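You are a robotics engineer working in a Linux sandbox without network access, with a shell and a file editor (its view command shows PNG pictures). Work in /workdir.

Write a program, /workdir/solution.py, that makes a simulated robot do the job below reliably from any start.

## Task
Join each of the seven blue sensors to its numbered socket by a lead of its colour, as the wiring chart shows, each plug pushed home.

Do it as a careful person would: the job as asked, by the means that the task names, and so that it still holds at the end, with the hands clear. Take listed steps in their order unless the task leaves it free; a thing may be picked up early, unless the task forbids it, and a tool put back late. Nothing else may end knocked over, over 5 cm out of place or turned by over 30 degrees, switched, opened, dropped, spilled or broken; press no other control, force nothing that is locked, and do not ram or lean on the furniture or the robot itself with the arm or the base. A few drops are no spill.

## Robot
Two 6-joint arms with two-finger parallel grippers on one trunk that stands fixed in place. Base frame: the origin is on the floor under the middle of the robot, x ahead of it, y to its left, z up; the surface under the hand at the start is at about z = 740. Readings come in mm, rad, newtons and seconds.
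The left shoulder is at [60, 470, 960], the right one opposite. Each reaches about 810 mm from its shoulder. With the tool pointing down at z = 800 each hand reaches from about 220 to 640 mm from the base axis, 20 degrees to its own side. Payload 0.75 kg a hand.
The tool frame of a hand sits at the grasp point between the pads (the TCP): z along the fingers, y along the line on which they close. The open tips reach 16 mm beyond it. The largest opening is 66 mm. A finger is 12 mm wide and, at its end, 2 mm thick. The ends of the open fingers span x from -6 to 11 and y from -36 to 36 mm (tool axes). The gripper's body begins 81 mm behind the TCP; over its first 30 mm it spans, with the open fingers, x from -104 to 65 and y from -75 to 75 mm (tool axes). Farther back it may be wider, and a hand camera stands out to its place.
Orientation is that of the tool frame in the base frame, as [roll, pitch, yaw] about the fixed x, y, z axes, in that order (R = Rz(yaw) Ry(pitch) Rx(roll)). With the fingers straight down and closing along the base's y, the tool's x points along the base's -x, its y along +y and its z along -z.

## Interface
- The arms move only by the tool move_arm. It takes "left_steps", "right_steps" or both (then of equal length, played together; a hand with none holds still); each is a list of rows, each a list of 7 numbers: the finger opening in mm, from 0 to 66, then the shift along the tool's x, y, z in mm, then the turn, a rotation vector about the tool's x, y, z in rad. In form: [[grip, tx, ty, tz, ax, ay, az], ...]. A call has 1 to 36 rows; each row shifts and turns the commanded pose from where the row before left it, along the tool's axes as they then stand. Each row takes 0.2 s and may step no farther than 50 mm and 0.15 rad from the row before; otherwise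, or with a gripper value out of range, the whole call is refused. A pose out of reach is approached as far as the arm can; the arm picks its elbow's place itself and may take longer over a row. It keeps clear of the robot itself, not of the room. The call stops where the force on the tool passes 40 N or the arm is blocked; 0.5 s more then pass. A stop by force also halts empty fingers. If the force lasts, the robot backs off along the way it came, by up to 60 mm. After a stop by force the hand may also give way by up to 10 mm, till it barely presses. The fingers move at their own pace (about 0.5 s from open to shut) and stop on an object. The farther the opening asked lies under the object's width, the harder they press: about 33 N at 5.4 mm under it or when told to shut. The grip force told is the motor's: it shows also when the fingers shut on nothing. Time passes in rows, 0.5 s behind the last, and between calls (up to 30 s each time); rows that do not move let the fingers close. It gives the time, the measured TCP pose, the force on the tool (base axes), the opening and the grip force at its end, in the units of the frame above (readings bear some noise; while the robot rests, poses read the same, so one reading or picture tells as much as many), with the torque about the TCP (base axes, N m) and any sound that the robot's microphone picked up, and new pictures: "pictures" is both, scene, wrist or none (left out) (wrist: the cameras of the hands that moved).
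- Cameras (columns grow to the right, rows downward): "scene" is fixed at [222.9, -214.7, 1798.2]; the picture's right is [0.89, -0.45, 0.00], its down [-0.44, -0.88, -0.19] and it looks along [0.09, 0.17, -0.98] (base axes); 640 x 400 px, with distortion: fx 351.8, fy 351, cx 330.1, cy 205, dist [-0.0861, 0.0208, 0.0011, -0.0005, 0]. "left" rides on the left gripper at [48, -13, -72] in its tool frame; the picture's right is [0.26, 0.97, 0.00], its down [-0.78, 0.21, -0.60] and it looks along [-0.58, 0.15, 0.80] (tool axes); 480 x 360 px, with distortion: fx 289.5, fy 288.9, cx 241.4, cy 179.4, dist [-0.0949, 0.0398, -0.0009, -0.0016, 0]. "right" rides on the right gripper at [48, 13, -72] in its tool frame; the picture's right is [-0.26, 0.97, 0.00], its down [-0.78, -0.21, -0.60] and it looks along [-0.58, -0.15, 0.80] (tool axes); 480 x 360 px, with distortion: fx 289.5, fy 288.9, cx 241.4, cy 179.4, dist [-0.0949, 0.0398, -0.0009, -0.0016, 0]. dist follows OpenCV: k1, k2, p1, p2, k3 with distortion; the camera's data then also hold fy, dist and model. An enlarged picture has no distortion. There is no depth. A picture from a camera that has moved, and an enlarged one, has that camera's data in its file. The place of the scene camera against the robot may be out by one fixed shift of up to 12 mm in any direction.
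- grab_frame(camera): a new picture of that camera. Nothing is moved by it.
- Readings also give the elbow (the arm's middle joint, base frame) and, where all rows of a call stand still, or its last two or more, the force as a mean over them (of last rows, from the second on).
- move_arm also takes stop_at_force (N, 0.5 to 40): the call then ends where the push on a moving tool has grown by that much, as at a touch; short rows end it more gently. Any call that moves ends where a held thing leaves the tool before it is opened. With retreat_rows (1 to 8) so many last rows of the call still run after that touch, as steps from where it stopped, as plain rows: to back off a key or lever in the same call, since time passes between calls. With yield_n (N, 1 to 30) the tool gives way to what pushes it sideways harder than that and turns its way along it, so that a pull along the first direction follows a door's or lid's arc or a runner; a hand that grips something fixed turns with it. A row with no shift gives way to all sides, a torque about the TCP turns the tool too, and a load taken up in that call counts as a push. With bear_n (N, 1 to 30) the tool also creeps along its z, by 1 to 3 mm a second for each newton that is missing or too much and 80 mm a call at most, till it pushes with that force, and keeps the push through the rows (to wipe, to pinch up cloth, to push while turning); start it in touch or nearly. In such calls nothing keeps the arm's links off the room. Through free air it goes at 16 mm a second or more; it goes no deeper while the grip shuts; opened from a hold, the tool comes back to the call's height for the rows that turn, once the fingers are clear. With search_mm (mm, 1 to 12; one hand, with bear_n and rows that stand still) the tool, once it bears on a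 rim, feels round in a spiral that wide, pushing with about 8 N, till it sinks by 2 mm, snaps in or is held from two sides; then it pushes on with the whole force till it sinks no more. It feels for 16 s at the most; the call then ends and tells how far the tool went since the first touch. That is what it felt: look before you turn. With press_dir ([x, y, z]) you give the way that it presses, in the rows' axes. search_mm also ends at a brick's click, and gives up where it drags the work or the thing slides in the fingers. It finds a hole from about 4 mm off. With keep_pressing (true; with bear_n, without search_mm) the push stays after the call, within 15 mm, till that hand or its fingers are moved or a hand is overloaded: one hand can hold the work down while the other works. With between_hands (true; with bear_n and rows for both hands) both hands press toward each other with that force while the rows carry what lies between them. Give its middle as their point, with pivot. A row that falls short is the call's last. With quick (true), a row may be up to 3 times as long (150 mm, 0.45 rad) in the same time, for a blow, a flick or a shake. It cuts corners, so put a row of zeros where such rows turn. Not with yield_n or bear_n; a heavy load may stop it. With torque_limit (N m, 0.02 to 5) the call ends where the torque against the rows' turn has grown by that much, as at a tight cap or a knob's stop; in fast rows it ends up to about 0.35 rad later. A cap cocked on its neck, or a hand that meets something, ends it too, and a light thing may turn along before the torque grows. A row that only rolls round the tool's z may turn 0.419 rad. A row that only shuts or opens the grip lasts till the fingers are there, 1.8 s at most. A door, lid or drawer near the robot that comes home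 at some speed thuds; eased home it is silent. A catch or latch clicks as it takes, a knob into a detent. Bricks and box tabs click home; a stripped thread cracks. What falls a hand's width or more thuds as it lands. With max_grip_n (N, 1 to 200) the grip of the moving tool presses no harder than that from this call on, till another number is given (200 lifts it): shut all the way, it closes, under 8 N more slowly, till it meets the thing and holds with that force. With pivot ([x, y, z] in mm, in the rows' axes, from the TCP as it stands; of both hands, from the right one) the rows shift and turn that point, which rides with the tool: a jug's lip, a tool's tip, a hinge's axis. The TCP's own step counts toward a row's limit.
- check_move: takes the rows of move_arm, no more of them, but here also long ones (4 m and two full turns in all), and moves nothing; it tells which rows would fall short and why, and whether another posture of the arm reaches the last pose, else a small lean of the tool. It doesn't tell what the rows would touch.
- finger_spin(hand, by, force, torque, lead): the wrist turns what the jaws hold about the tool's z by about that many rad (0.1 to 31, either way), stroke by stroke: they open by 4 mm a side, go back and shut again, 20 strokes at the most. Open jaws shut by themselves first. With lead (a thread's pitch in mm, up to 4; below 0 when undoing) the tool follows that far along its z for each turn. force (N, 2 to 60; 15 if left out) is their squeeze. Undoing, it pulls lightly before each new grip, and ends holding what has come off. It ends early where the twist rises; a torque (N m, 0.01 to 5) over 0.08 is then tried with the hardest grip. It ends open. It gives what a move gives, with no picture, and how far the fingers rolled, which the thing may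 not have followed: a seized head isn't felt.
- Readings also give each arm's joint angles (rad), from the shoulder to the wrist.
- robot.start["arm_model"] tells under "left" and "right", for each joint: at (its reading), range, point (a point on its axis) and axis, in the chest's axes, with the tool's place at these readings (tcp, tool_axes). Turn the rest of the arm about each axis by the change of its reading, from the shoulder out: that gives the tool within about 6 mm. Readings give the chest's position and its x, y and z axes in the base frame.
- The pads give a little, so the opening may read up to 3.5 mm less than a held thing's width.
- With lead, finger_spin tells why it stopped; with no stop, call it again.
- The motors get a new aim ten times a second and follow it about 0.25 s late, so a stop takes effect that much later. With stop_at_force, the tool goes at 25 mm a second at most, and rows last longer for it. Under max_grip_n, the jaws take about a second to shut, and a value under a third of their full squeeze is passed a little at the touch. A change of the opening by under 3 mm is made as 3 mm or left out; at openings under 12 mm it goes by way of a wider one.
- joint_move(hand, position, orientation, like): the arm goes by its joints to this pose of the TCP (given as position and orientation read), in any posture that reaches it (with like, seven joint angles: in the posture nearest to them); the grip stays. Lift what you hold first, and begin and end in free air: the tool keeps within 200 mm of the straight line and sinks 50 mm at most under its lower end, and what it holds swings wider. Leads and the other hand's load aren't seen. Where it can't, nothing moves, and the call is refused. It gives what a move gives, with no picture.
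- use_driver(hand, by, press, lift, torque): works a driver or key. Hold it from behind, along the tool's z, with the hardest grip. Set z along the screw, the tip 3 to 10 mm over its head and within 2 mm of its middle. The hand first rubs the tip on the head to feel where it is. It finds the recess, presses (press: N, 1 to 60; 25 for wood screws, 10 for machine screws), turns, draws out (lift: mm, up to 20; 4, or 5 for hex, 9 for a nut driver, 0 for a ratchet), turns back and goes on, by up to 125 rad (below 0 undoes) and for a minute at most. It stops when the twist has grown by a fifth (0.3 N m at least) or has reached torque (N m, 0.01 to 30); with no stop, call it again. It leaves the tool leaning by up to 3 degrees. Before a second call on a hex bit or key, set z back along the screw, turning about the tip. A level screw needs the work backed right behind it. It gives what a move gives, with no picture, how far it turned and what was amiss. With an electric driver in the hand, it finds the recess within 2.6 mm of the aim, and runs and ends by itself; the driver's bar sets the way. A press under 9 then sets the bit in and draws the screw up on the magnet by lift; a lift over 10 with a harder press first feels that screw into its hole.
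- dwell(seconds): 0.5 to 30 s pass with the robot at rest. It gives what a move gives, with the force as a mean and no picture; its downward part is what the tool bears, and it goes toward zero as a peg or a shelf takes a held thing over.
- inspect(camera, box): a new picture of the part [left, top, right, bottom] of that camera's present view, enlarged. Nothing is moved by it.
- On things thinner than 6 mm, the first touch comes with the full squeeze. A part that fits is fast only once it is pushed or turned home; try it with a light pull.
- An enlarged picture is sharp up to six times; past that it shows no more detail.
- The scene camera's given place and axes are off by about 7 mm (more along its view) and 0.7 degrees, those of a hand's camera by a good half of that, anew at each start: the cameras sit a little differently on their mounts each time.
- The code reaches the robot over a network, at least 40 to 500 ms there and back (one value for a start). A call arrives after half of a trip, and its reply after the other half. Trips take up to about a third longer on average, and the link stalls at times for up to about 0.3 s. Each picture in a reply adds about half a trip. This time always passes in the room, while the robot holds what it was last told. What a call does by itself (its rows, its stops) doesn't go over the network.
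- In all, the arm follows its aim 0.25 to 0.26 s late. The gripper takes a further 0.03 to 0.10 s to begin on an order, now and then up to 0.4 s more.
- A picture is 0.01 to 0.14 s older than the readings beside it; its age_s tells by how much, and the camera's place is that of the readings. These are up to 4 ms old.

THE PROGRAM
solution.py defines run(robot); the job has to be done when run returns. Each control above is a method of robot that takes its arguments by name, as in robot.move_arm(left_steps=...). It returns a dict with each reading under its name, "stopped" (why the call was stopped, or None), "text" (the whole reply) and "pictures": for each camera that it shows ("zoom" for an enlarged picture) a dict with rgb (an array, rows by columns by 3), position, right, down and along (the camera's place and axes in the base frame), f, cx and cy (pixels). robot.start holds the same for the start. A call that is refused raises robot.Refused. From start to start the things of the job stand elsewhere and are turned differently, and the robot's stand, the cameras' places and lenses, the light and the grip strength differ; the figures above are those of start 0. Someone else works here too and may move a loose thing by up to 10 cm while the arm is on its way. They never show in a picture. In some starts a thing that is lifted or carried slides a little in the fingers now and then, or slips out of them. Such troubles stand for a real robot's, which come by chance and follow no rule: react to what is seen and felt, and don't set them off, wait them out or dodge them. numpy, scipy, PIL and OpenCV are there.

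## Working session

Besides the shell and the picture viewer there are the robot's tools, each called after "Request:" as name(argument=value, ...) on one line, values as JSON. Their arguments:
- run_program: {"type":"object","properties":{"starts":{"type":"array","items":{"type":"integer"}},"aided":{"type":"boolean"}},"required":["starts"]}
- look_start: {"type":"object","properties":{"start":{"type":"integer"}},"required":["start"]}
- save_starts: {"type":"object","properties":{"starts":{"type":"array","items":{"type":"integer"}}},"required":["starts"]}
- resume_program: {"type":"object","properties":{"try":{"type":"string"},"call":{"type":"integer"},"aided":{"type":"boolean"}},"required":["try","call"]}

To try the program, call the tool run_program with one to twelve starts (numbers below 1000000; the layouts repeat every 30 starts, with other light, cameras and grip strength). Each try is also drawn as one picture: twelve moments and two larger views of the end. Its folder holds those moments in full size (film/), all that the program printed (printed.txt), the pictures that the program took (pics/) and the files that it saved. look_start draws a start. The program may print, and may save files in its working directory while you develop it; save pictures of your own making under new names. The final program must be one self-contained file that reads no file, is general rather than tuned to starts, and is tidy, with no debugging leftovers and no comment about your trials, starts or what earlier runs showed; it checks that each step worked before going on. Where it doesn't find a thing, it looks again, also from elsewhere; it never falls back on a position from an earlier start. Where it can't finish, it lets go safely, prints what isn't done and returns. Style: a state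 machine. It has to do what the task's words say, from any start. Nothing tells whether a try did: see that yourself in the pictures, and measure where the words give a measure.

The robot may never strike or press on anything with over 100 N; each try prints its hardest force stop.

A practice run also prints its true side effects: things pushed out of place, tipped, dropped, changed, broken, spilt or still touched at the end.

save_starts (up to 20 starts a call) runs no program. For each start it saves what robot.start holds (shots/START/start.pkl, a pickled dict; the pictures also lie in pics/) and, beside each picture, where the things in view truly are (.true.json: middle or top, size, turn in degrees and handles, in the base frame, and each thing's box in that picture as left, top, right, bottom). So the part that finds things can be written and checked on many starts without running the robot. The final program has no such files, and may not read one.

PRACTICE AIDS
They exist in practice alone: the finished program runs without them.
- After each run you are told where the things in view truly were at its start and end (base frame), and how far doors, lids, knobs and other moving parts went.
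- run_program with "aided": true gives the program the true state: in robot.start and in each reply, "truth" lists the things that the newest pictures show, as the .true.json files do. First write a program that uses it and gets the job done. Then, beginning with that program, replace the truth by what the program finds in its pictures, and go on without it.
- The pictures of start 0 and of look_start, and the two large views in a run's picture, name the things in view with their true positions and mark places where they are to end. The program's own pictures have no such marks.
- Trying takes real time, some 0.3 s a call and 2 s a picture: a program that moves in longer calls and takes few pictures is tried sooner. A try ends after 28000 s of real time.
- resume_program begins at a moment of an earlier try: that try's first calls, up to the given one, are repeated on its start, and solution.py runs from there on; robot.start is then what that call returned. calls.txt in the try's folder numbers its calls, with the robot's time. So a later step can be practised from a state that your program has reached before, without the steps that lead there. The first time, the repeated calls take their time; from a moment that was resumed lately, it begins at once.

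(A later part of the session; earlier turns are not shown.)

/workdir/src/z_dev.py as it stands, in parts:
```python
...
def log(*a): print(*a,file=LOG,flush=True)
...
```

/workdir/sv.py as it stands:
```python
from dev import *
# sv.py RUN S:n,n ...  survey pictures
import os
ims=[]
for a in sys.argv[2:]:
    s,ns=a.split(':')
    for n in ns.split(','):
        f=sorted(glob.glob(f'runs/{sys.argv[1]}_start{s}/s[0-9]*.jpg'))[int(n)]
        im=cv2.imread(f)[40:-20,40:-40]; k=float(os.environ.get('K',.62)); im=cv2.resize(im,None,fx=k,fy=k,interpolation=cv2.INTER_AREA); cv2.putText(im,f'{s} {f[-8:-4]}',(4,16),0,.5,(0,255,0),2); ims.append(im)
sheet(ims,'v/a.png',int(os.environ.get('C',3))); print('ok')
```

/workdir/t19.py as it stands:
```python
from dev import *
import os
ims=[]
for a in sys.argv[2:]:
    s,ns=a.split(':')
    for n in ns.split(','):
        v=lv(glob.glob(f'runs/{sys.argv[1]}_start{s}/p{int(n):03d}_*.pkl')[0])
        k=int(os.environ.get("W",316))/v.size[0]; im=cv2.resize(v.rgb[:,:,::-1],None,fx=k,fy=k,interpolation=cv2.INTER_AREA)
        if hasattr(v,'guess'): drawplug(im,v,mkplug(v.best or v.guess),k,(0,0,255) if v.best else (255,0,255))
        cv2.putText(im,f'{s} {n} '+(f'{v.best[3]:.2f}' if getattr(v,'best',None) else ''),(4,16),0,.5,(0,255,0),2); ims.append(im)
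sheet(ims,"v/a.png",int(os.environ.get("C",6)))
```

View /workdir/v/a.png

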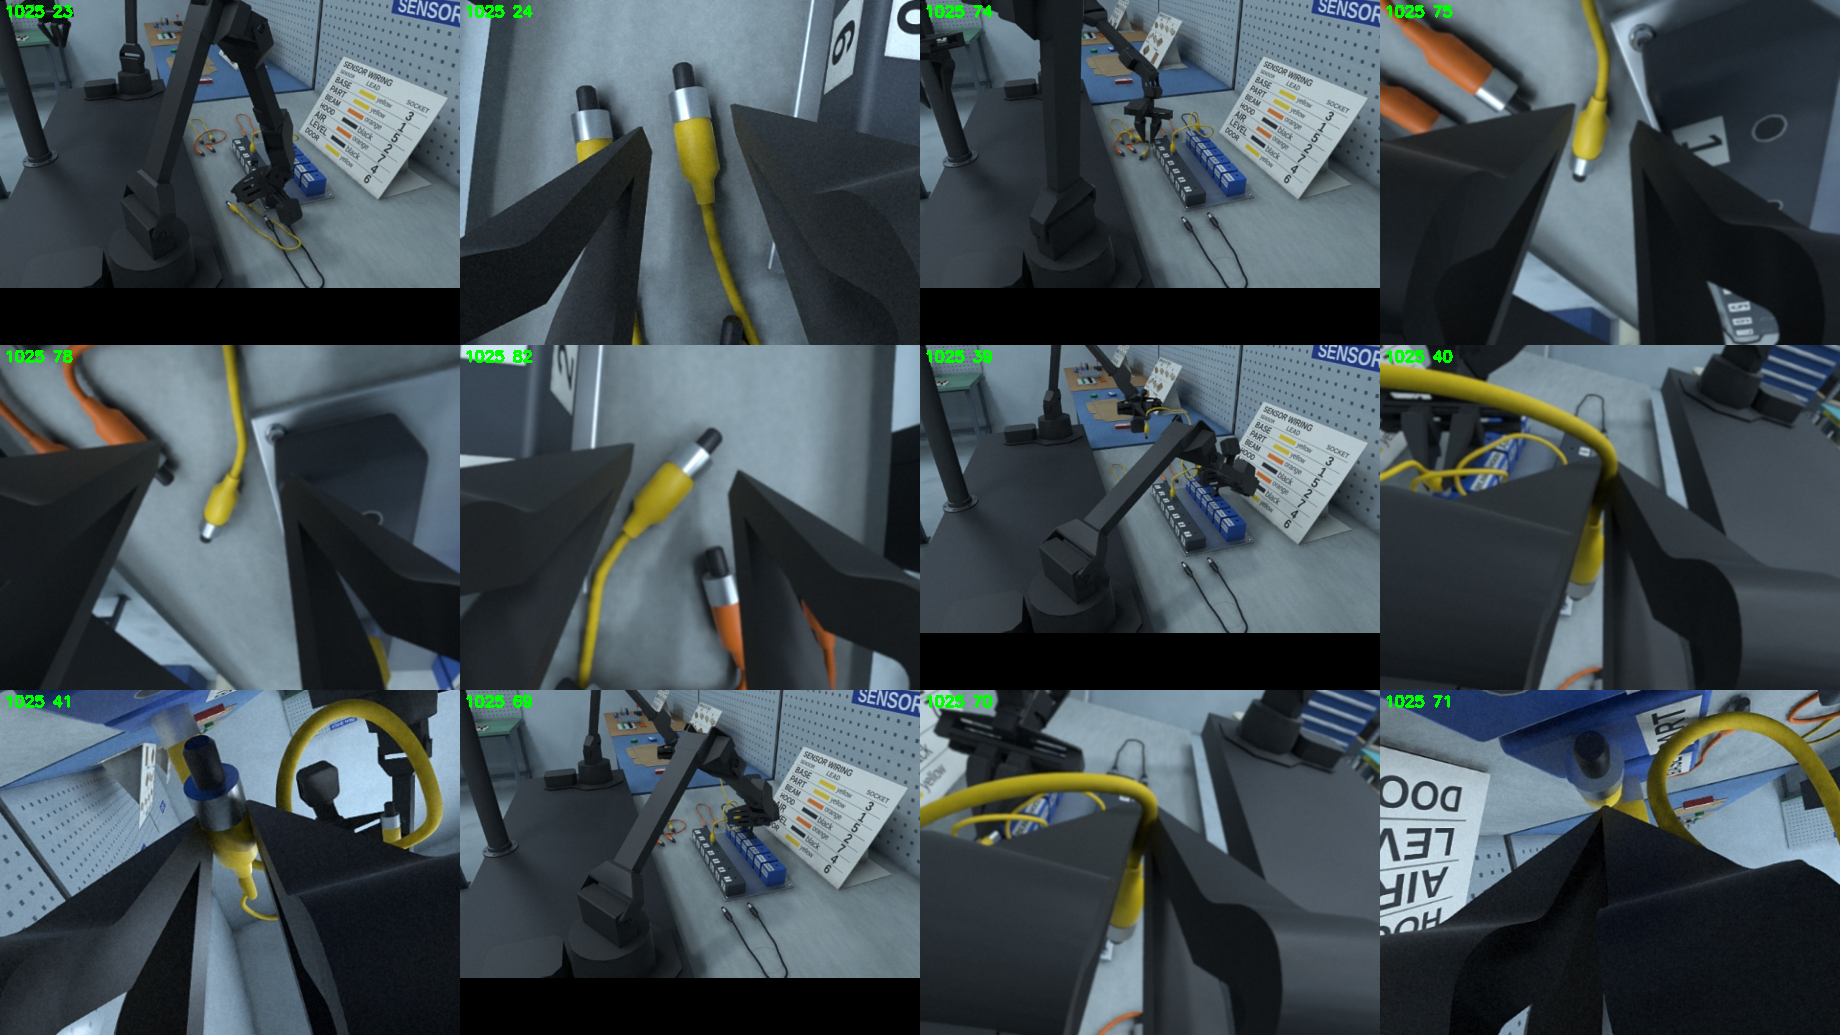

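```bash
cd /workdir && cat > ev <<'E'
#!/bin/bash
# ev RUN_startS 'awk range' : event log
awk "${2:-1}" runs/$1/log.txt | grep -E "^(==|SETBACK|CHOSE|survey|leads|NOTE|shut|take |   p[0-9]+$)" | awk '/^SETBACK/{s=$0; sub(/\(stopped.*one\)/,"",s); getline; print s, $0; next} /^   p/{next} /^NOTE.*stopped in/{next} {print}' | cut -c1-${3:-150}
E
chmod +x ev; ./ev 058_start1027 '/== choose_lead t(2|1[0-9][0-9])/,/== plug_socket t1/' | head -90
```

```text
== choose_lead t229#136
leads b2<y3 y2<o3 b2<o3 o2<b5 o2<y21 y2<b3
survey 17.4 s021 y0.91 o0.89 b0.89 y0.88 o0.87 o0.86 b0.85 b0.85 o0.85 y0.83 y0.82 b0.81 y0.64 b0.58 b0.52 b0.43 b0.41 b0.36 y0.35 y0.35 y0.35
CHOSE 1 right 17.4 8.4 E left 66.0 yellow [298.6 146.9 747.2] [80.0 0.00 0.00]
== pick_up t238#145
shut left 3.8 [-63.0 -0.92 20.2] [0.99 0.01 -0.17]
== draw_out t276#155
== hang_lead t280#157
== take_hanging t304#162
take 0.0 [0.82 0.57 0.00]
shut right 13.3 [28.5 1.09 23.0] [-0.84 0.00 -0.55]
== plug_sensor t326#176
== hand_over t364#199
take 0.0 [0.94 0.34 0.00]
shut right 12.9 [28.9 1.36 22.2] [-0.84 0.00 -0.54]
== plug_socket t384#213
NOTE t393#216 move_arm None ['heard: thud']
== choose_lead t422#238
leads b2<o1 o1<b5 o1<o1 y2<b3 o1<o1 b2<y3
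survey 5.1 s043 o0.89 b0.88 o0.88 o0.87 b0.86 b0.86 y0.82 y0.82 b0.81 y0.62 b0.57 y0.56 b0.53 y0.50 o0.45 y0.42 b0.42 o0.41 b0.40 b0.38 y0.35 b0.35 y0
CHOSE 2 right 5.1 0.1 E left 66.0 orange [385.4 141.7 747.2] [80.0 0.00 0.00]
== pick_up t430#247
SETBACK the plug isn't where it lay | l [404.0 81.0 800.0] 44.1 r [-142.0 -254.0 1087.0] 28.3    p046
== recover t466#252
== choose_lead t470#253
leads b2<y3 b2<o3 o1<o1<o1 y2<b3 o2<b5<o1 o1<o1
survey 8.0 s047 o0.91 b0.89 o0.87 b0.87 b0.86 o0.86 y0.82 b0.82 y0.82 o0.66 y0.62 b0.58 b0.53 b0.51 y0.50 y0.41 y0.41 b0.40 y0.37 b0.35 y0.34
CHOSE 2 right 8.0 0.0 E left 66.0 orange [414.6 185.4 747.2] [80.0 0.00 0.00]
== pick_up t479#262
SETBACK the plug isn't where it lay | l [446.0 129.0 799.0] 44.1 r [-142.0 -255.0 1087.0] 28.3    p050
== recover t513#267
== choose_lead t518#268
leads b2<y3 y2<b3 o2 o2<b5 b2<o3
survey 6.0 s051 o0.94 o0.94 o0.89 b0.89 o0.88 b0.85 b0.85 b0.83 y0.83 y0.82 b0.58 y0.54 b0.52 b0.50 y0.43 b0.42 b0.40 y0.37 b0.35
CHOSE 2 right 6.0 0.0  left 66.0 orange [418.6 146.7 747.2] [80.0 0.00 0.00]
== pick_up t527#277
shut left 3.1 [-57.9 4.1 30.3] [0.98 0.02 -0.18]
SETBACK the arm was stopped  | l [386.0 86.0 813.0] 0.0 r [-142.0 -255.0 1087.0] 28.3    p054
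== recover t575#298
== choose_lead t581#302
leads b2<o3 o2<o1 o2<b5<o1 b2<y3 y2<b3
survey 9.0 s055 o0.93 b0.89 o0.87 b0.87 o0.87 o0.86 b0.85 y0.83 b0.83 y0.82 y0.61 y0.58 b0.53 y0.52 b0.44 b0.43 y0.42 b0.41 y0.38 b0.35 y0.34
CHOSE 2 right 9.0 0.0 E left 66.0 orange [464.5 140.1 747.2] [80.0 0.00 0.00]
== pick_up t589#311
shut left 2.4 [-61.3 0.62 20.5] [0.98 0.00 -0.18]
== draw_out t638#330
== hang_lead t642#332
== take_hanging t666#337
take 0.0 [0.82 0.57 0.00]
shut right 13.3 [29.2 1.18 22.6] [-0.84 0.00 -0.55]
== plug_sensor t703#357
SETBACK the arm was stopped  | l [285.0 36.0 1120.0] 2.4 r [305.0 -90.0 995.0] 13.3    p069
== recover t715#362
== hang_lead t718#364
SETBACK the arm was stopped  | l [255.0 44.0 1112.0] 2.4 r [278.0 -89.0 991.0] 12.9    p072
== recover t719#368
== hang_lead t721#370
== take_hanging t732#375
take 0.0 [0.82 0.57 0.00]
shut right 13.3 [30.0 0.91 22.0] [-0.84 0.00 -0.55]
== plug_sensor t776#397
SETBACK the arm was stopped  | l [339.0 21.0 1072.0] 2.4 r [376.0 -107.0 990.0] 13.3    p086
== recover t793#403
== hang_lead t796#405
== take_hanging t807#410
take 0.0 [0.82 0.57 0.00]
shut right 13.3 [28.8 -0.40 22.0] [-0.84 0.00 -0.54]
== plug_sensor t843#430
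== hand_over t886#454
take 0.0 [0.94 0.34 0.00]
shut right 13.3 [27.9 1.16 21.6] [-0.85 -0.00 -0.53]
== plug_socket t908#469
== choose_lead t942#492
leads o2<b1 y2<b3 b2<y3 b2<o1
survey 4.1 s108 o0.92 b0.88 b0.85 o0.82 y0.82 y0.81 b0.76 b0.76 y0.62 y0.58 b0.52 y0.52 b0.44 b0.40 b0.39 y0.39 y0.35 y0.35
CHOSE 3 right 4.1 0.1 E right 31.0 black [429.0 -297.0 747.2] [55.0 0.00 0.00]
== pick_up t951#501
shut right 13.3 [27.8 0.87 28.6] [-0.82 -0.01 -0.57]
== draw_out t994#514
== hang_lead t1000#516
== take_hanging t1021#520
take 0.0 [0.00 -1.00 0.00]
shut left 2.1 [-54.9 -2.9 15.4] [0.98 0.01 -0.19]
== plug_sensor t1040#535
== hand_over t1076#558
take 0.0 [0.94 0.34 0.00]
shut right 13.3 [26.7 0.15 21.9] [-0.84 -0.00 -0.53]
== plug_socket t1098#573
== choose_lead t1132#595
leads y2 b2<o1 y1<o3 o2<b3<y3
```

```bash
cd /workdir && W=460 C=4 python3 t19.py 058 1027:44,46,48,50,53,54,67,68,69,84,85,86;  ./ev 058_start1027 '/== choose_lead t1[34]/,0' | grep -B8 -A3 SETBACK | head -40
```

```text
leads y1 y2 b2
survey 8.4 s150 y0.89 y0.87 b0.81 b0.77 y0.65 y0.65 y0.61 b0.58 y0.58 y0.57 o0.57 b0.55 y0.53 y0.51 o0.48 o0.47 o0.47 y0.46 b0.44 y0.40 b0.39 b0.38 b0
CHOSE 5 right 8.4 8.4  left 66.0 black [581.7 131.0 747.2] [80.0 15.0 0.00]
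== pick_up t1353#717
shut left 3.5 [-59.5 -0.28 23.2] [0.98 -0.01 -0.18]
== hang_lead t1395#729
== take_hanging t1414#732
take 0.0 [0.82 0.57 0.00]
SETBACK the hanging plug isn't seen at rest | l [262.0 1.00 1271.0] 3.1 r [201.0 -71.0 978.0] 44.1    p160
== recover t1452#748
== hang_lead t1452#748
== take_hanging t1470#749
take 0.0 [0.82 0.57 0.00]
SETBACK the hanging plug isn't seen at rest | l [262.0 2.0 1272.0] 3.1 r [320.0 -79.0 956.0] 44.1    p175
== recover t1537#776
== lay_down t1537#776
== choose_lead t1567#784
```

View /workdir/v/a.png

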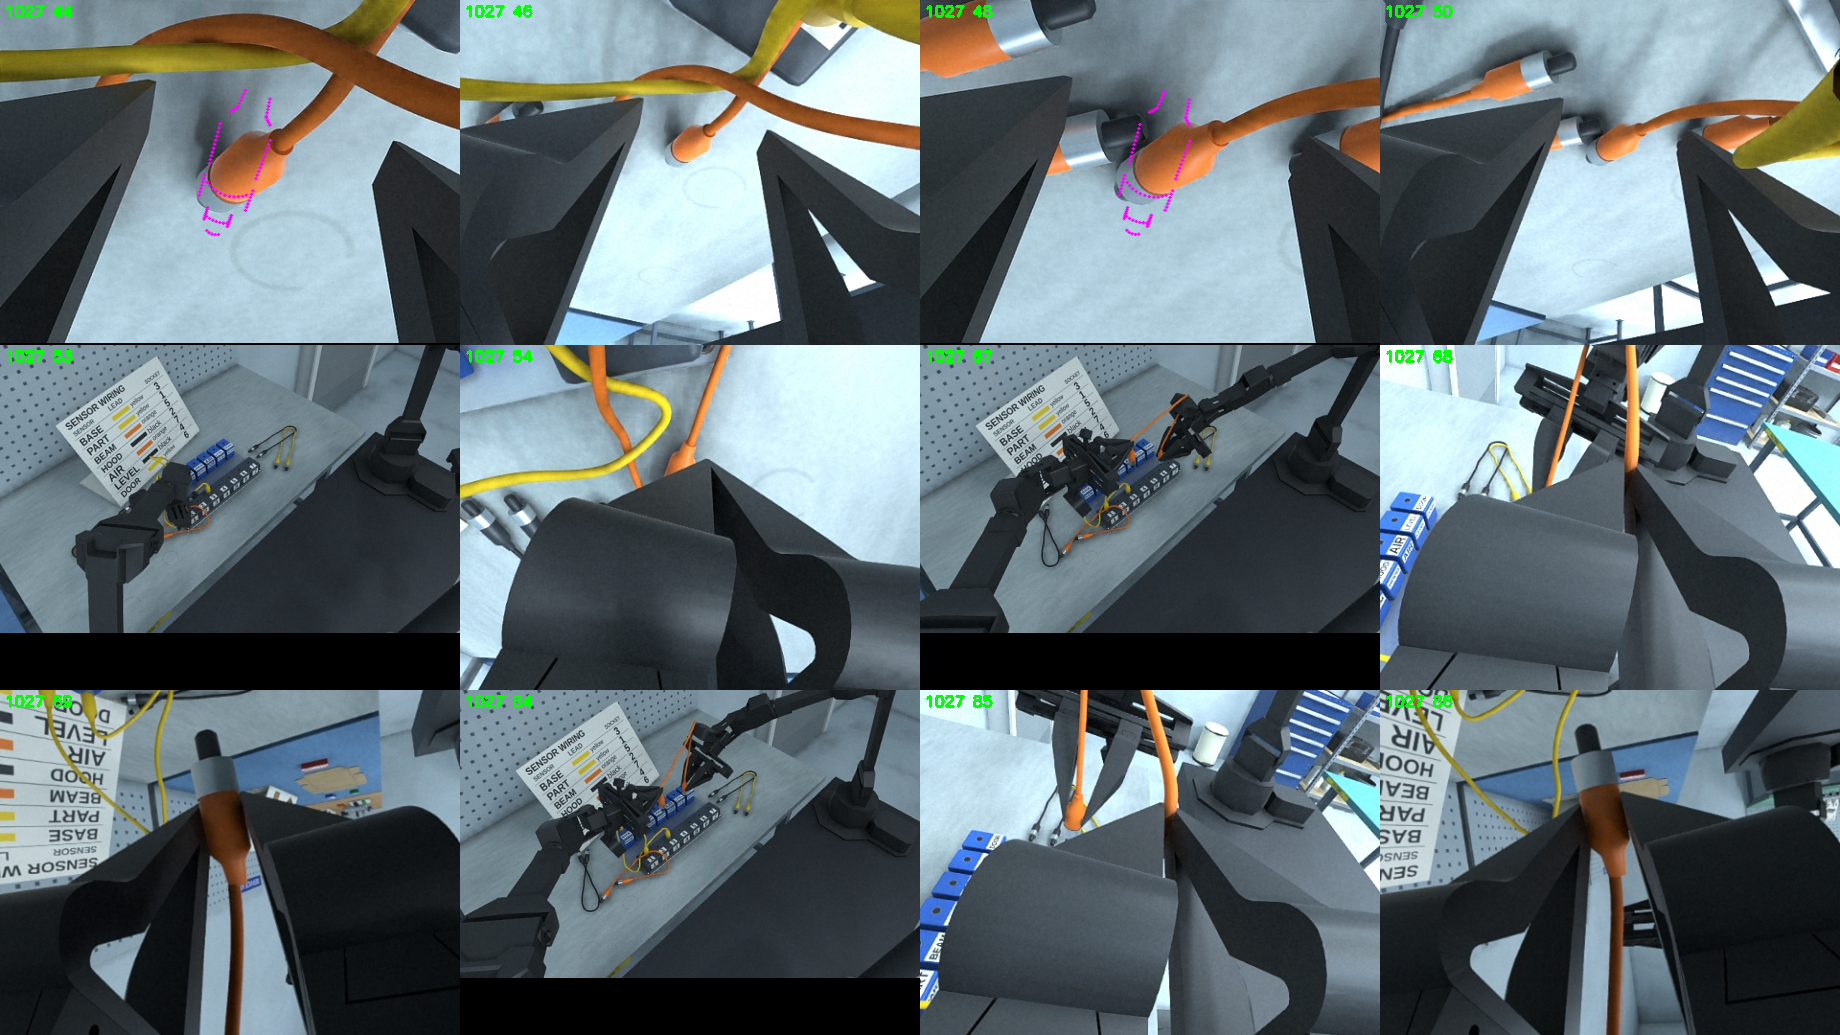

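```bash
cd /workdir && ls runs/058_start1027 | grep -E "^p0[23]" | tr '\n' ' '; W=460 C=4 python3 t19.py 058 1027:22,23,24,27,28,33,42,158,159,160,173,174; awk '/== pick_up t238/,/== draw_out t276/' runs/058_start1027/log.txt
```

```text
p020_s.pkl p022_plug.pkl p023_t.pkl p024_plug.pkl p025_plug.pkl p026_plug.pkl p027_plug.pkl p028_plug.pkl p029_plug.pkl p030_s.pkl p031_plug.pkl p032_sight.pkl p033_sight.pkl p034_plug.pkl p035_plug.pkl p036_plug.pkl p037_plug.pkl p038_plug.pkl p039_plug.pkl == pick_up t238#145
   cand 1.0 0.63 0.59 [2.4 1.8 -0.59] [0.20 0.98 0.01]
   p022
down [0.58 -0.12 0.27]
shut left 3.8 [-63.0 -0.92 20.2] [0.99 0.01 -0.17]
== draw_out t276#155
```

View /workdir/v/a.png

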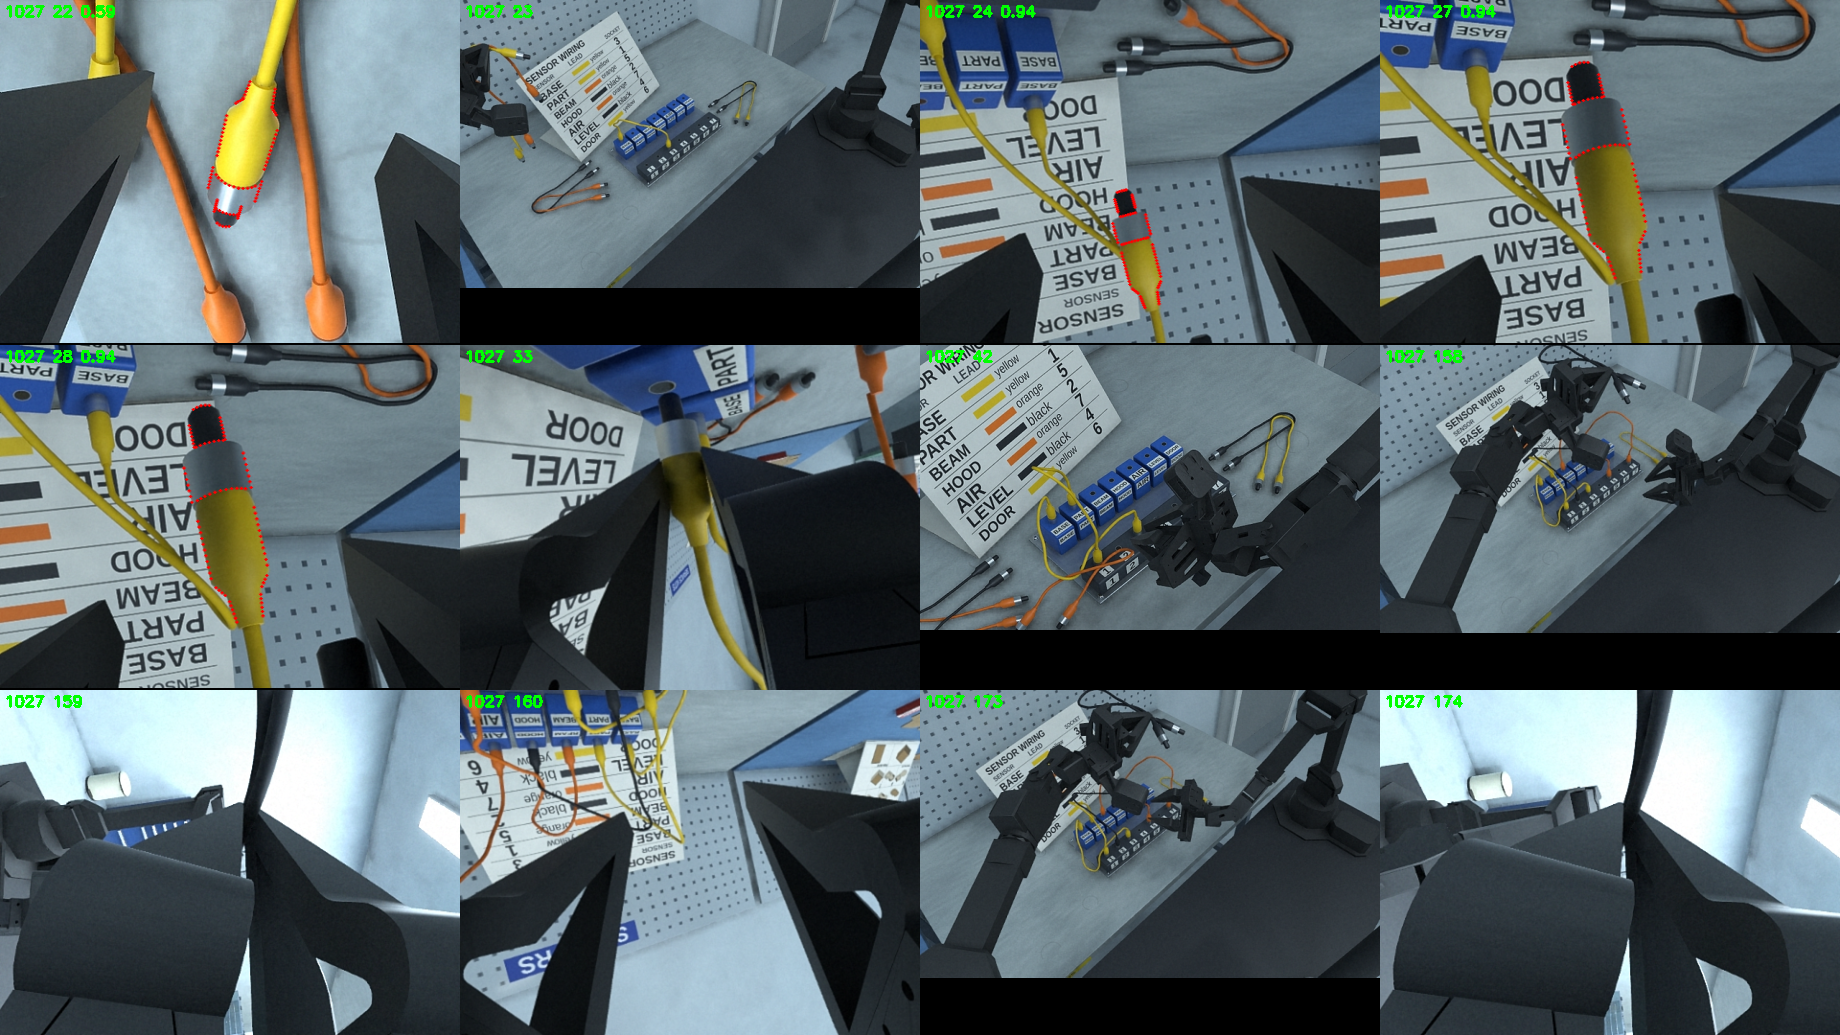

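```bash
cd /workdir && ./ev 058_start1028 | grep -B4 SETBACK | cut -c1-170; awk '/== pick_up t.*#679/,/== recover/' runs/058_start1028/log.txt | head -4; echo; ./ev 058_start1030 | grep -B5 SETBACK | cut -c1-170;  ./ev 058_start187 | grep -B4 SETBACK | cut -c1-170
```

```text
leads y1 b1
survey 4.9 s116 y0.77 b0.75 o0.64 b0.63 b0.62 b0.61 b0.59 b0.58 b0.58 b0.55 y0.53 o0.51 b0.50 b0.50 b0.48 b0.48 b0.47 y0.44 o0.43 y0.43 b0.41 y0.40 y0
CHOSE 0 left 4.9 1.9  right 31.0 yellow [584.6 -201.2 747.2] [55.0 0.00 0.00]
== pick_up t1126#679
SETBACK the right arm can't reach there | l [219.0 729.0 1088.0] 28.2 r [602.0 -245.0 772.0] 29.7    p119
--
leads y1 b1
survey 9.9 s120 y0.78 b0.78 b0.64 b0.62 o0.62 b0.61 b0.60 b0.59 b0.58 y0.53 b0.53 o0.50 b0.50 b0.50 b0.49 b0.49 b0.48 y0.44 o0.43 y0.42 b0.42 y0.40 y0
CHOSE 0 left 9.9 6.9  right 31.0 yellow [584.6 -201.2 747.2] [55.0 0.00 0.00]
== pick_up t1170#700
SETBACK the right arm can't reach there | l [219.0 729.0 1087.0] 28.2 r [602.0 -244.0 772.0] 29.7    p123
== pick_up t1126#679
   cand 1.0 0.76 0.77 [8.0 -5.0 -1.8] [0.30 -0.96 -0.02]
   p117
SETBACK the right arm can't reach there | l [219.0 729.0 1088.0] 28.2 r [602.0 -245.0 772.0] 29.7

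== choose_lead t1179#592
leads b1<y1<b1<b1<y1<o3<o3<y1<y1<y1<y1 y1<b1<b3<o1<o1<y1<y1<y1<y1 b1<b1<y1<o3<b1<y5<y3<y3<y3 o1<y1<b1<y1<y1<y1<y1<o1 b1<b1<b1<y5<o1<y1<y1 y1<b3<b3<b3<
survey 31.1 s108 b0.65 b0.63 o0.60 b0.60 b0.58 o0.57 b0.56 y0.55 y0.55 o0.51 y0.51 y0.51 y0.50 y0.49 b0.49 o0.49 y0.47 b0.47 y0.46 b0.46 y0.46 y0.44 o
CHOSE 5 right 31.1 10.1 E right 31.0 black [437.1 -317.9 747.2] [55.0 -15.0 0.00]
== pick_up t1187#600
SETBACK the plug isn't where it lay | l [-155.0 234.0 1085.0] 28.5 r [458.0 -350.0 798.0] 43.7    p111
--
== choose_lead t1232#606
leads y1<o1<y1<b3<y1<y1<y1<b3<b3 o1<y1<y1<y3<o1<b1 o1<o1 y1<y1<o1<y1<y1<o1<y1<b3<b1 b1<y5<y3<y3<o3<y3<b1<b1 y1<y1<o1<y1<b5<y1<o1<o1<y1<b3<b3 y1<y1<y1<
survey 34.9 s112 b0.66 b0.63 b0.60 o0.60 y0.59 b0.57 b0.57 o0.57 b0.56 y0.54 y0.52 y0.51 y0.51 o0.50 o0.50 b0.49 y0.49 y0.48 b0.47 b0.46 y0.45 o0.44 y
CHOSE 5 right 34.9 10.9 E right 66.0 black [437.1 -317.9 747.2] [80.0 0.00 0.00]
== pick_up t1240#614
SETBACK the plug isn't where it lay | l [-155.0 233.0 1085.0] 28.5 r [477.0 -368.0 800.0] 43.7    p115
--
== choose_lead t1571#749
leads y2<b3<y1 b1<y3 y1<y1
survey 15.7 s143 b0.68 y0.65 b0.63 y0.61 b0.58 b0.57 o0.56 b0.55 o0.54 y0.54 y0.51 y0.51 y0.50 b0.50 y0.49 y0.48 b0.48 b0.48 o0.48 y0.47 b0.47 b0.46 b
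CHOSE 6 right 15.7 14.7 E right 31.0 yellow [488.3 -425.7 747.2] [55.0 0.00 -14.0]
== pick_up t1581#757
SETBACK the plug isn't where it lay | l [-154.0 234.0 1086.0] 27.7 r [454.0 -404.0 798.0] 44.1    p146
--
== pick_up t1724#796
shut right 13.3 [28.2 0.09 29.7] [-0.82 -0.01 -0.57]
== hang_lead t1750#810
== take_hanging t1771#813
take 0.0 [0.00 -1.00 0.00]
SETBACK the hanging plug isn't seen at rest | l [295.0 145.0 974.0] 44.1 r [332.0 -1.00 1270.0] 13.3    p164
== recover t1791#827
== hang_lead t1791#827
== take_hanging t1800#828
take 0.0 [0.00 -1.00 0.00]
SETBACK the hanging plug isn't seen at rest | l [299.0 144.0 975.0] 44.1 r [332.0 -1.00 1269.0] 13.3    p172
--
== choose_lead t1851#850
leads y1<y1<y1<y1 y1<y1<y1<y1<o1 o1<y1<o1 y1<y1<y1<y1<y1<o1 y1<y1<y1<o1<y1<o1 y1<y1 o1<y1<o1<y1<y1
survey 13.2 s173 y0.95 b0.62 b0.57 b0.57 y0.56 o0.55 y0.55 y0.53 y0.53 o0.51 y0.50 y0.50 b0.49 y0.48 y0.47 b0.47 y0.47 b0.45 b0.44 o0.44 b0.44 b0.43 b
CHOSE 6 right 13.2 12.2 E right 31.0 yellow [477.9 -433.6 747.2] [55.0 15.0 0.00]
== pick_up t1867#860
SETBACK the plug isn't where it lay | l [-154.0 233.0 1086.0] 44.1 r [450.0 -407.0 801.0] 44.5    p176
leads y2<b3 o2 b2<y3
survey 3.0 s099 y0.90 y0.89 b0.88 b0.87 o0.87 o0.86 b0.61 b0.56 b0.54 b0.53 b0.49 y0.48 y0.47 o0.44 b0.42 b0.41 o0.39 b0.39 b0.35
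CHOSE 4 right 3.0 0.0  left 66.0 orange [287.0 -36.8 747.2] [80.0 0.00 0.00]
== pick_up t871#507
SETBACK the plug isn't where it lay | l [341.0 3.0 799.0] 44.5 r [-136.0 -262.0 1086.0] 28.1    p102
```

```bash
cd /workdir && ls runs/058_start1030/s*.jpg | xargs -n1 basename | tr '\n' ' '; K=.45 C=4 python3 sv.py 058 1030:0,5,7,9 && cp v/a.png v/b.png; W=450 C=4 python3 t19.py 058 1030:109,144,162,163,164,171,174 187:100; python3 -c "
from PIL import Image
a=Image.open('/workdir/v/b.png');b=Image.open('/workdir/v/a.png');W=Image.new('RGB',(max(a.width,b.width),a.height+b.height));W.paste(a,(0,0));W.paste(b,(0,a.height));W.save('/workdir/v/a.png')"
```

```text
s001.jpg s024.jpg s042.jpg s062.jpg s080.jpg s108.jpg s112.jpg s116.jpg s117.jpg s118.jpg s119.jpg s120.jpg s121.jpg s122.jpg s143.jpg s147.jpg s148.jpg s149.jpg s150.jpg s151.jpg s152.jpg s153.jpg s154.jpg s173.jpg s177.jpg ok
```

View /workdir/v/a.png

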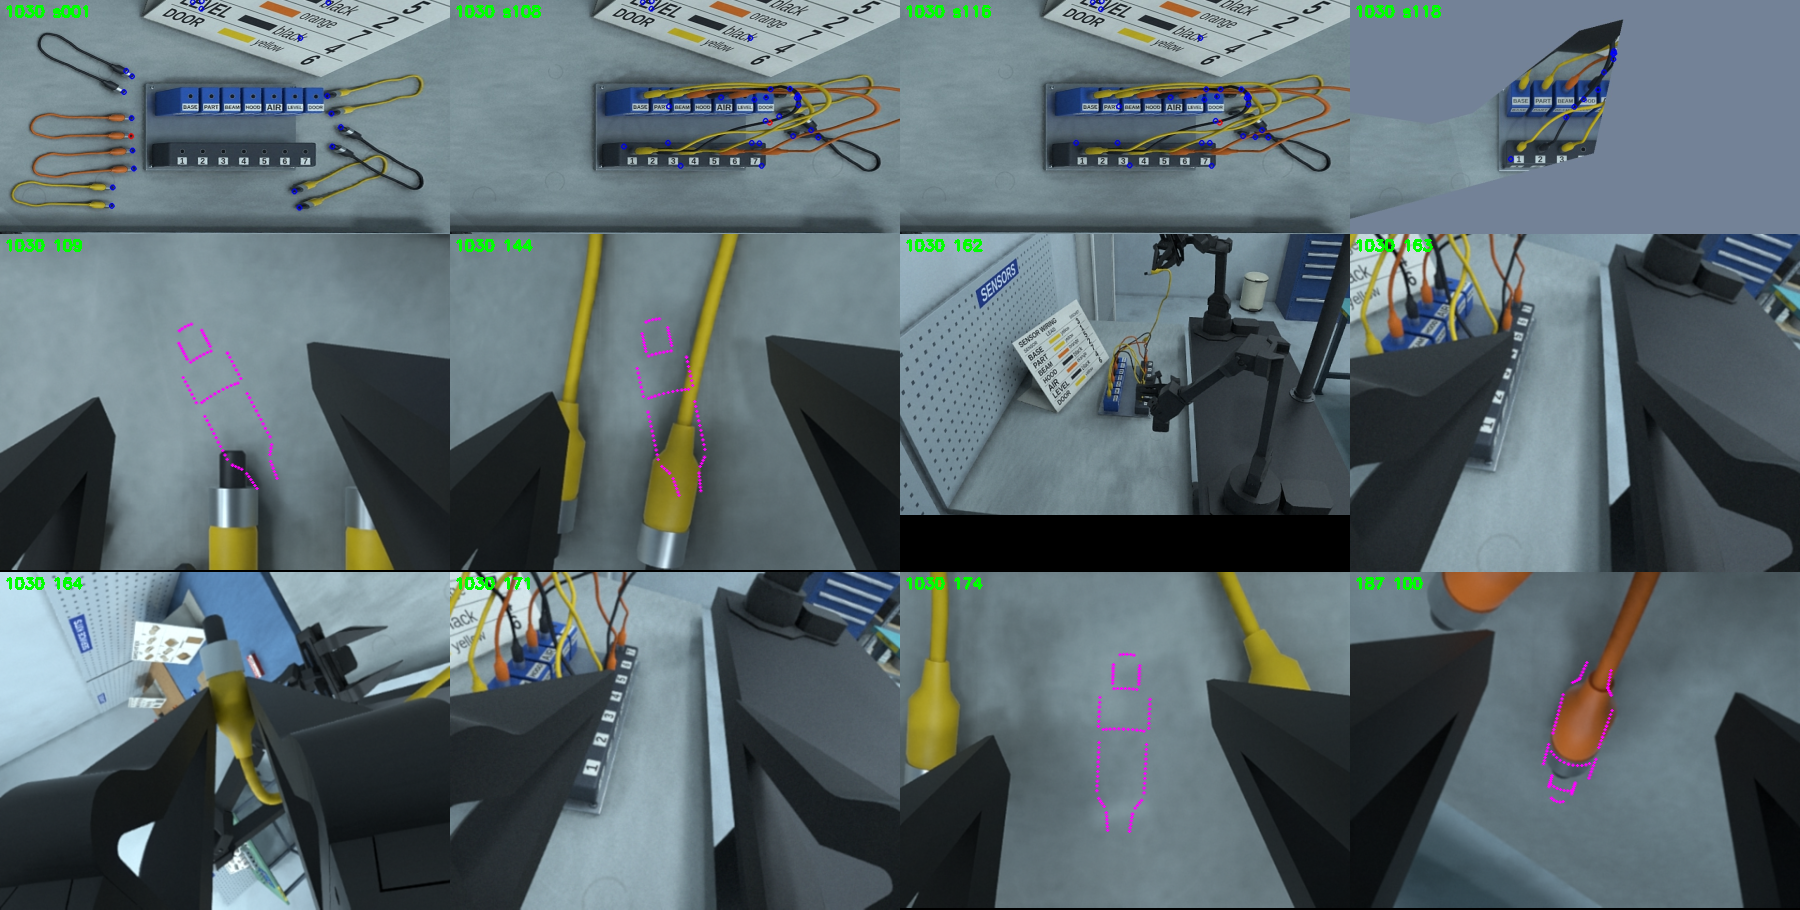

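```bash
cd /workdir && python3 - <<'E'
import glob,re,collections
gaps=collections.Counter(); zero=[]; n=0; chosen=[]
for f in sorted(glob.glob('runs/04[6-9]*/log.txt')+glob.glob('runs/058*/log.txt')):
    st='';L=open(f).read().split('\n')
    for i,l in enumerate(L):
        if l.startswith('=='): st=l.split()[1]; cur=l
        if l.startswith('shut') and st=='pick_up': gaps[float(l.split()[2])]+=1
        if l.startswith('shut') and st=='pick_up' and 3.4<float(l.split()[2])<9: print(f[5:-8],cur,l[:16])
        if l.startswith('held') and st in('plug_sensor','plug_socket'):
            n+=1
            if l.endswith(' 0'): zero.append((f[5:-8],cur))
print(sorted(gaps.items())); print(n,collections.Counter(zero))
E
```

```text
046_start74 == pick_up t620#366 shut left 4.0 [-
046_start75 == pick_up t243#146 shut left 3.7 [-
046_start76 == pick_up t664#368 shut left 3.8 [-
046_start76 == pick_up t1190#661 shut right 3.8 [
046_start77 == pick_up t69#47 shut right 4.5 [
046_start77 == pick_up t425#240 shut left 3.8 [-
046_start77 == pick_up t1221#681 shut left 4.0 [-
047_start78 == pick_up t80#45 shut right 3.8 [
047_start79 == pick_up t276#146 shut left 3.6 [-
047_start79 == pick_up t862#459 shut left 3.9 [-
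047_start82 == pick_up t294#147 shut left 3.9 [-
047_start85 == pick_up t323#162 shut left 3.6 [-
048_start86 == pick_up t977#588 shut right 3.5 [
048_start90 == pick_up t1264#695 shut left 3.8 [-
048_start91 == pick_up t1259#608 shut left 3.9 [-
048_start92 == pick_up t1230#639 shut left 3.8 [-
048_start92 == pick_up t1440#748 shut right 3.5 [
048_start93 == pick_up t234#149 shut left 3.9 [-
048_start95 == pick_up t651#349 shut right 3.7 [
048_start95 == pick_up t1302#711 shut left 3.7 [-
048_start96 == pick_up t1500#864 shut left 3.5 [-
049_start101 == pick_up t1423#685 shut left 3.9 [-
049_start117 == pick_up t1040#608 shut left 3.6 [-
058_start1025 == pick_up t1034#574 shut left 3.7 [-
058_start1027 == pick_up t238#145 shut left 3.8 [-
058_start1027 == pick_up t1353#717 shut left 3.5 [-
058_start157 == pick_up t70#46 shut left 3.8 [-
058_start187 == pick_up t234#156 shut left 3.6 [-
[(2.3, 2), (2.4, 8), (2.5, 13), (2.6, 16), (2.7, 37), (2.8, 17), (2.9, 7), (3.0, 14), (3.1, 5), (3.2, 4), (3.3, 2), (3.4, 8), (3.5, 4), (3.6, 4), (3.7, 4), (3.8, 8), (3.9, 5), (4.0, 2), (4.5, 1), (12.9, 3), (13.0, 2), (13.1, 2), (13.2, 20), (13.3, 55), (13.4, 25), (13.5, 16), (13.6, 1), (13.7, 3)]
1294 Counter({('046_start75', '== plug_sensor t1165#640'): 2, ('058_start1025', '== plug_sensor t469#258'): 2, ('046_start75', '== plug_sensor t497#280'): 1, ('046_start75', '== plug_sensor t689#384'): 1, ('047_start78', '== plug_sensor t849#381'): 1, ('047_start78', '== plug_sensor t1107#512'): 1, ('047_start79', '== plug_sensor t950#494'): 1, ('047_start80', '== plug_sensor t1388#684'): 1, ('047_start82', '== plug_sensor t997#471'): 1, ('047_start82', '== plug_sensor t1209#580'): 1, ('047_start83', '== plug_sensor t1015#578'): 1, ('047_start84', '== plug_sensor t635#366'): 1, ('047_start84', '==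 plug_sensor t1095#650'): 1, ('047_start85', '== plug_sensor t1036#506'): 1, ('048_start87', '== plug_sensor t1468#668'): 1, ('048_start89', '== plug_sensor t501#277'): 1, ('048_start89', '== plug_sensor t680#379'): 1, ('048_start91', '== plug_sensor t1133#536'): 1, ('048_start92', '== plug_sensor t995#498'): 1, ('048_start93', '== plug_sensor t319#185'): 1, ('048_start93', '== plug_sensor t1000#602'): 1, ('048_start94', '== plug_sensor t917#481'): 1, ('048_start95', '== plug_sensor t357#179'): 1, ('048_start96', '== plug_sensor t1002#566'): 1, ('048_start96', '== plug_sensor t1563#892'): 1, ('058_start187', '== plug_socket t399#235'): 1})
```

```bash
cd /workdir && cat src/c_plug.py
```

```text
# ---------------------------------------------------------------- plugs

COLOURS = ("yellow", "orange", "black")
# A plug's outline: (distance from its tip, radius) of tip, nut, body, shoulder and sleeve.
TIP_END, NUT_END, BODY_END, PLUG_END = 10.5, 21.6, 40.4, 51.5
OUTLINE = (((1.5, 3.8), (8.5, 3.8)), ((TIP_END, 7.3), (NUT_END, 7.3)),
           ((23.5, 6.92), (BODY_END, 6.92)), ((BODY_END, 6.92), (44.3, 3.97)),
           ((44.3, 3.97), (PLUG_END, 3.1)))
PLUG_LEVEL = TABLE + 7.2


def ramp(x, low, high):
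    return np.clip((x - low) / (high - low), 0, 1).astype(np.float32)


def colour_maps(rgb, light):
    """How much each pixel looks like each lead colour; light is the bench's colour."""
    r, g, b = np.moveaxis(rgb.astype(np.float32) / np.float32(light), -1, 0)
    warm = ramp((r - b) / (r + 0.12), 0.3, 0.55)
    hue = ramp((g - b) / np.maximum(r - b, 0.02), 0.38, 0.56)
    dark = ramp(np.maximum(np.maximum(r, g), b * 0.9), 0.62, 0.42) * (1 - warm)
    return {"yellow": warm * hue, "orange": warm * (1 - hue), "black": dark}


class Plug:
    """A plug's tip and the unit vector from there to its cable."""

    def __init__(self, colour, tip, axis, score=0.0):
        self.colour, self.tip, self.axis, self.score = colour, np.array(tip, float), unit(axis), score

    def at(self, s):
        return self.tip + np.multiply.outer(s, self.axis)

    def seen_from(self, pose):
        return Plug(self.colour, (self.tip - pose[0]) @ pose[1], self.axis @ pose[1], self.score)

    def carried(self, pose):
        return Plug(self.colour, pose[0] + pose[1] @ self.tip, pose[1] @ self.axis, self.score)


def probes(radius, places, offsets):
    """Points on the side of a plug that faces the eye: along its axis, sideways, to the front."""
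    return np.array([[s, t, np.sqrt(max(radius ** 2 - t * t, 0))] for s in places for t in offsets])


def flanks(places, inner, outer):
    return probes(0, places, (-inner, inner)), probes(0, places, (-outer, outer))


TIP_PROBES = probes(3.8, (2, 4, 6), (-2, 0, 2))
NUT_PROBES = probes(7.3, (13, 16, 19), (-4.5, -1.5, 1.5, 4.5))
BODY_PROBES = np.vstack([probes(6.9, (25, 29, 33, 38), (-4.5, 0, 4.5)), probes(3.6, (45, 49), (0,))])
# Pairs of probes on either side of an edge: round the tip, round the nut and round the body.
EDGE_PROBES = (flanks((2, 5), 2.2, 5.8), (probes(3.8, (2,), (-1.5, 1.5)), probes(0, (-4,), (-1.5, 1.5))),
               (probes(7.3, (19.5,), (-3, 0, 3)), probes(6.9, (24,), (-3, 0, 3))),
               flanks((14, 18), 5.5, 9.5), flanks((27, 37), 5.0, 9.0), flanks((47, 50), 1.6, 6.0))


class PlugFinder:
    """Scores poses of a plug against a picture."""

    def __init__(self, view, light, per_mm, shade=None):
        self.view = view
        rgb = cv2.GaussianBlur(view.rgb, (0, 0), max(0.6, 0.6 * per_mm))
        self.maps = colour_maps(rgb, light if shade is None else shade[..., None] * light)
        self.tones = np.sqrt(rgb.astype(np.float32) / np.float32(light) + 0.03)

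    def scores(self, colour, tips, axes, held=False):
        """At most 1. Fingers hide the flanks of a held plug."""
        side = unit(np.cross(axes, self.view.p - tips))
        frames = np.stack([axes, side, np.cross(side, axes)], 1)

        def look(image, points):
            return sample(image, self.view.project(tips[:, None] + points @ frames))

        edges = [ramp(np.linalg.norm(look(self.tones, a) - look(self.tones, b), axis=2), 0.05, 0.35).mean(1)
                 for a, b in EDGE_PROBES[:4 if held else 6]]
        tip = look(self.maps["black"], TIP_PROBES).mean(1)
        nut = 1 - (0.6 if colour == "black" else 1) * look(self.maps[colour], NUT_PROBES).mean(1)
        body = look(self.maps[colour], BODY_PROBES).mean(1)
        return np.sqrt((0.1 + 0.9 * tip) * nut) * body * np.mean(edges, axis=0)

    def best(self, colour, middles, axes, count=1, held=False):
        """The best plugs, well apart, with their bodies' middles at any of these points and along any
        of these axes."""
        pixels = self.view.project(middles)
        middles = middles[(sample(self.maps[colour], pixels) > 0.3) & self.view.inside(pixels)]
        if not len(middles):
            return []
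        scores = np.stack([self.scores(colour, middles - 31.0 * axis, np.tile(axis, (len(middles), 1)), held)
                           for axis in axes], 1)
        top, plugs = scores.max(1), []
        while len(plugs) < count and top.max() > 0.1:
            k = top.argmax()
            axis = axes[scores[k].argmax()]
            plugs.append(Plug(colour, middles[k] - 31.0 * axis, axis, float(top[k])))
            top[np.linalg.norm(np.cross(middles - middles[k], unit(middles[k] - self.view.p)), axis=1) < 9] = 0
        return plugs


def lattice(middle, directions, reaches, steps):
    """A grid of points about a middle, out to these reaches along these directions."""
    ranges = [np.linspace(-r, r, 2 * int(np.ceil(r / s)) + 1) for r, s in zip(reaches, steps)]
    return middle + np.stack(np.meshgrid(*ranges), -1).reshape(-1, len(ranges)) @ np.array(directions)


def plug_edges(plug, eye):
    """Points on the edges that the plug shows to the eye, with outward directions and parts."""
    a, w = plug.axis, eye - plug.tip
    level = w @ a
    distance = np.linalg.norm(w - level * a)
    front = (w - level * a) / distance
    side = np.cross(a, front)
    points, outward, parts = [], [], []
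    for part, ((s0, r0), (s1, r1)) in enumerate(OUTLINE):
        t = np.linspace(0, 1, (7, 7, 11, 4, 6)[part] + 2)[1:-1]
        s, r, slope = s0 + t * (s1 - s0), r0 + t * (r1 - r0), (r1 - r0) / (s1 - s0)
        cos = np.clip((r + slope * (level - s)) / distance, -0.95, 0.95)
        for sign in (-1, 1):
            radial = cos[:, None] * front + sign * np.sqrt(1 - cos ** 2)[:, None] * side
            points.append(plug.at(s) + r[:, None] * radial)
            outward.append(unit(radial - slope * a))
            parts += [part] * len(t)
    rings = ((0.0, 3.0, 0.7, np.sign(level), 5), (TIP_END, 7.3, 0.45, 1, 7), (NUT_END, 7.3, 0.9, 1, 11))
    for part, (s, r, span, near, count) in enumerate(rings, 5):
        t = np.linspace(-span, span, count)
        points.append(plug.at(s) + r * (near * np.cos(t)[:, None] * front + np.sin(t)[:, None] * side))
        outward.append(np.tile(-a, (count, 1)))
        parts += [part] * count
    return np.vstack(points), np.vstack(outward), np.array(parts)


def edge_offsets(strength, offsets):
    """Sub-sample place and height of each row's strongest peak."""
    k = 1 + strength[:, 1:-1].argmax(1)
    rows = np.arange(len(k))
    a, b, c = strength[rows, k - 1], strength[rows, k], strength[rows, k + 1]
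    shift = np.clip(0.5 * (a - c) / np.minimum(a - 2 * b + c, -1e-6), -0.5, 0.5)
    return offsets[k] + shift * (offsets[1] - offsets[0]), np.where((b >= a) & (b >= c), b, 0)


def fit_plug(view, start, prior, spread, swing):
    """Refines a plug's pose on the picture's edges. The prior pose holds it with these spreads
    (mm, a number or a matrix; rad). The score becomes the share of edge points that fit."""
    image = np.sqrt(cv2.GaussianBlur(view.rgb.astype(np.float32), (0, 0), 0.7) + 4)
    sideways = unit(np.cross(prior.axis, view.p - prior.tip))
    tilts = np.stack([sideways, np.cross(prior.axis, sideways)])
    middle = prior.at(25.0)

    def plug_of(x):
        axis = unit(prior.axis + x[3:] @ tilts)
        return Plug(prior.colour, middle + x[:3] - 25.0 * axis, axis)

    x = np.r_[start.at(25.0) - middle, tilts @ start.axis / (start.axis @ prior.axis)]
    info = np.zeros((5, 5))
    info[:3, :3] = np.linalg.inv(spread if np.ndim(spread) else np.eye(3) * spread ** 2)
    info[3:, 3:] = np.eye(2) / swing ** 2
    per_mm = view.f[0] / np.linalg.norm(middle - view.p)
    steps = np.diag([0.01] * 3 + [3e-4] * 2)
    for reach in (2.5, 2.0, 1.2, 0.8, 0.6):
        points, outward, parts = plug_edges(plug_of(x), view.p)
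        pixels = view.project(points)
        normals = unit(view.project(points + 0.05 * outward) - pixels)
        span = max(reach * per_mm, 2.0)
        offsets = np.arange(-span, span + 0.1, 0.5)
        line = pixels[:, None] + offsets[:, None] * normals[:, None]
        step = sample(image, line + 0.7 * normals[:, None]) - sample(image, line - 0.7 * normals[:, None])
        strength = np.linalg.norm(step, axis=2)
        dark_inside = np.isin(parts, (0, 5)) | (np.isin(parts, (2, 3, 4, 7)) & (prior.colour == "black"))
        strength[dark_inside] = np.maximum(step[dark_inside].sum(2), 0) / 3 ** 0.5
        strength[parts == 6] = np.maximum(-step[parts == 6].sum(2), 0) / 3 ** 0.5
        if prior.colour != "black":
            coloured = np.isin(parts, (2, 3, 4, 7))
            strength[coloured] = np.maximum(step[coloured] @ np.float32([-0.8, 0, 0.8]), 0)
        found, height = edge_offsets(strength * (1 - 0.3 * (offsets / span) ** 2), offsets)
        targets = pixels + found[:, None] * normals
        trust = ramp(height, 0.35, 1.2) * view.inside(pixels, 3) * np.where(parts == 1, 0.3, 1)

        def residual(y):
            return ((view.project(plug_edges(plug_of(y), view.p)[0]) - targets) * normals).sum(1) / per_mm

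        for _ in range(3):
            r = residual(x)
            J = np.stack([(residual(x + s) - r) / s.sum() for s in steps], 1)
            w = trust / (1 + (r / (0.35 * reach)) ** 2) ** 2 / 0.15 ** 2
            x = x - np.linalg.solve(info + J.T @ (J * w[:, None]), info @ x + J.T @ (w * r))
    plug = plug_of(x)
    r = residual(x)
    plug.score = float(((abs(r) < max(0.3, 0.8 / per_mm)) & (trust > 0.1))[parts != 1].mean())
    return plug
```

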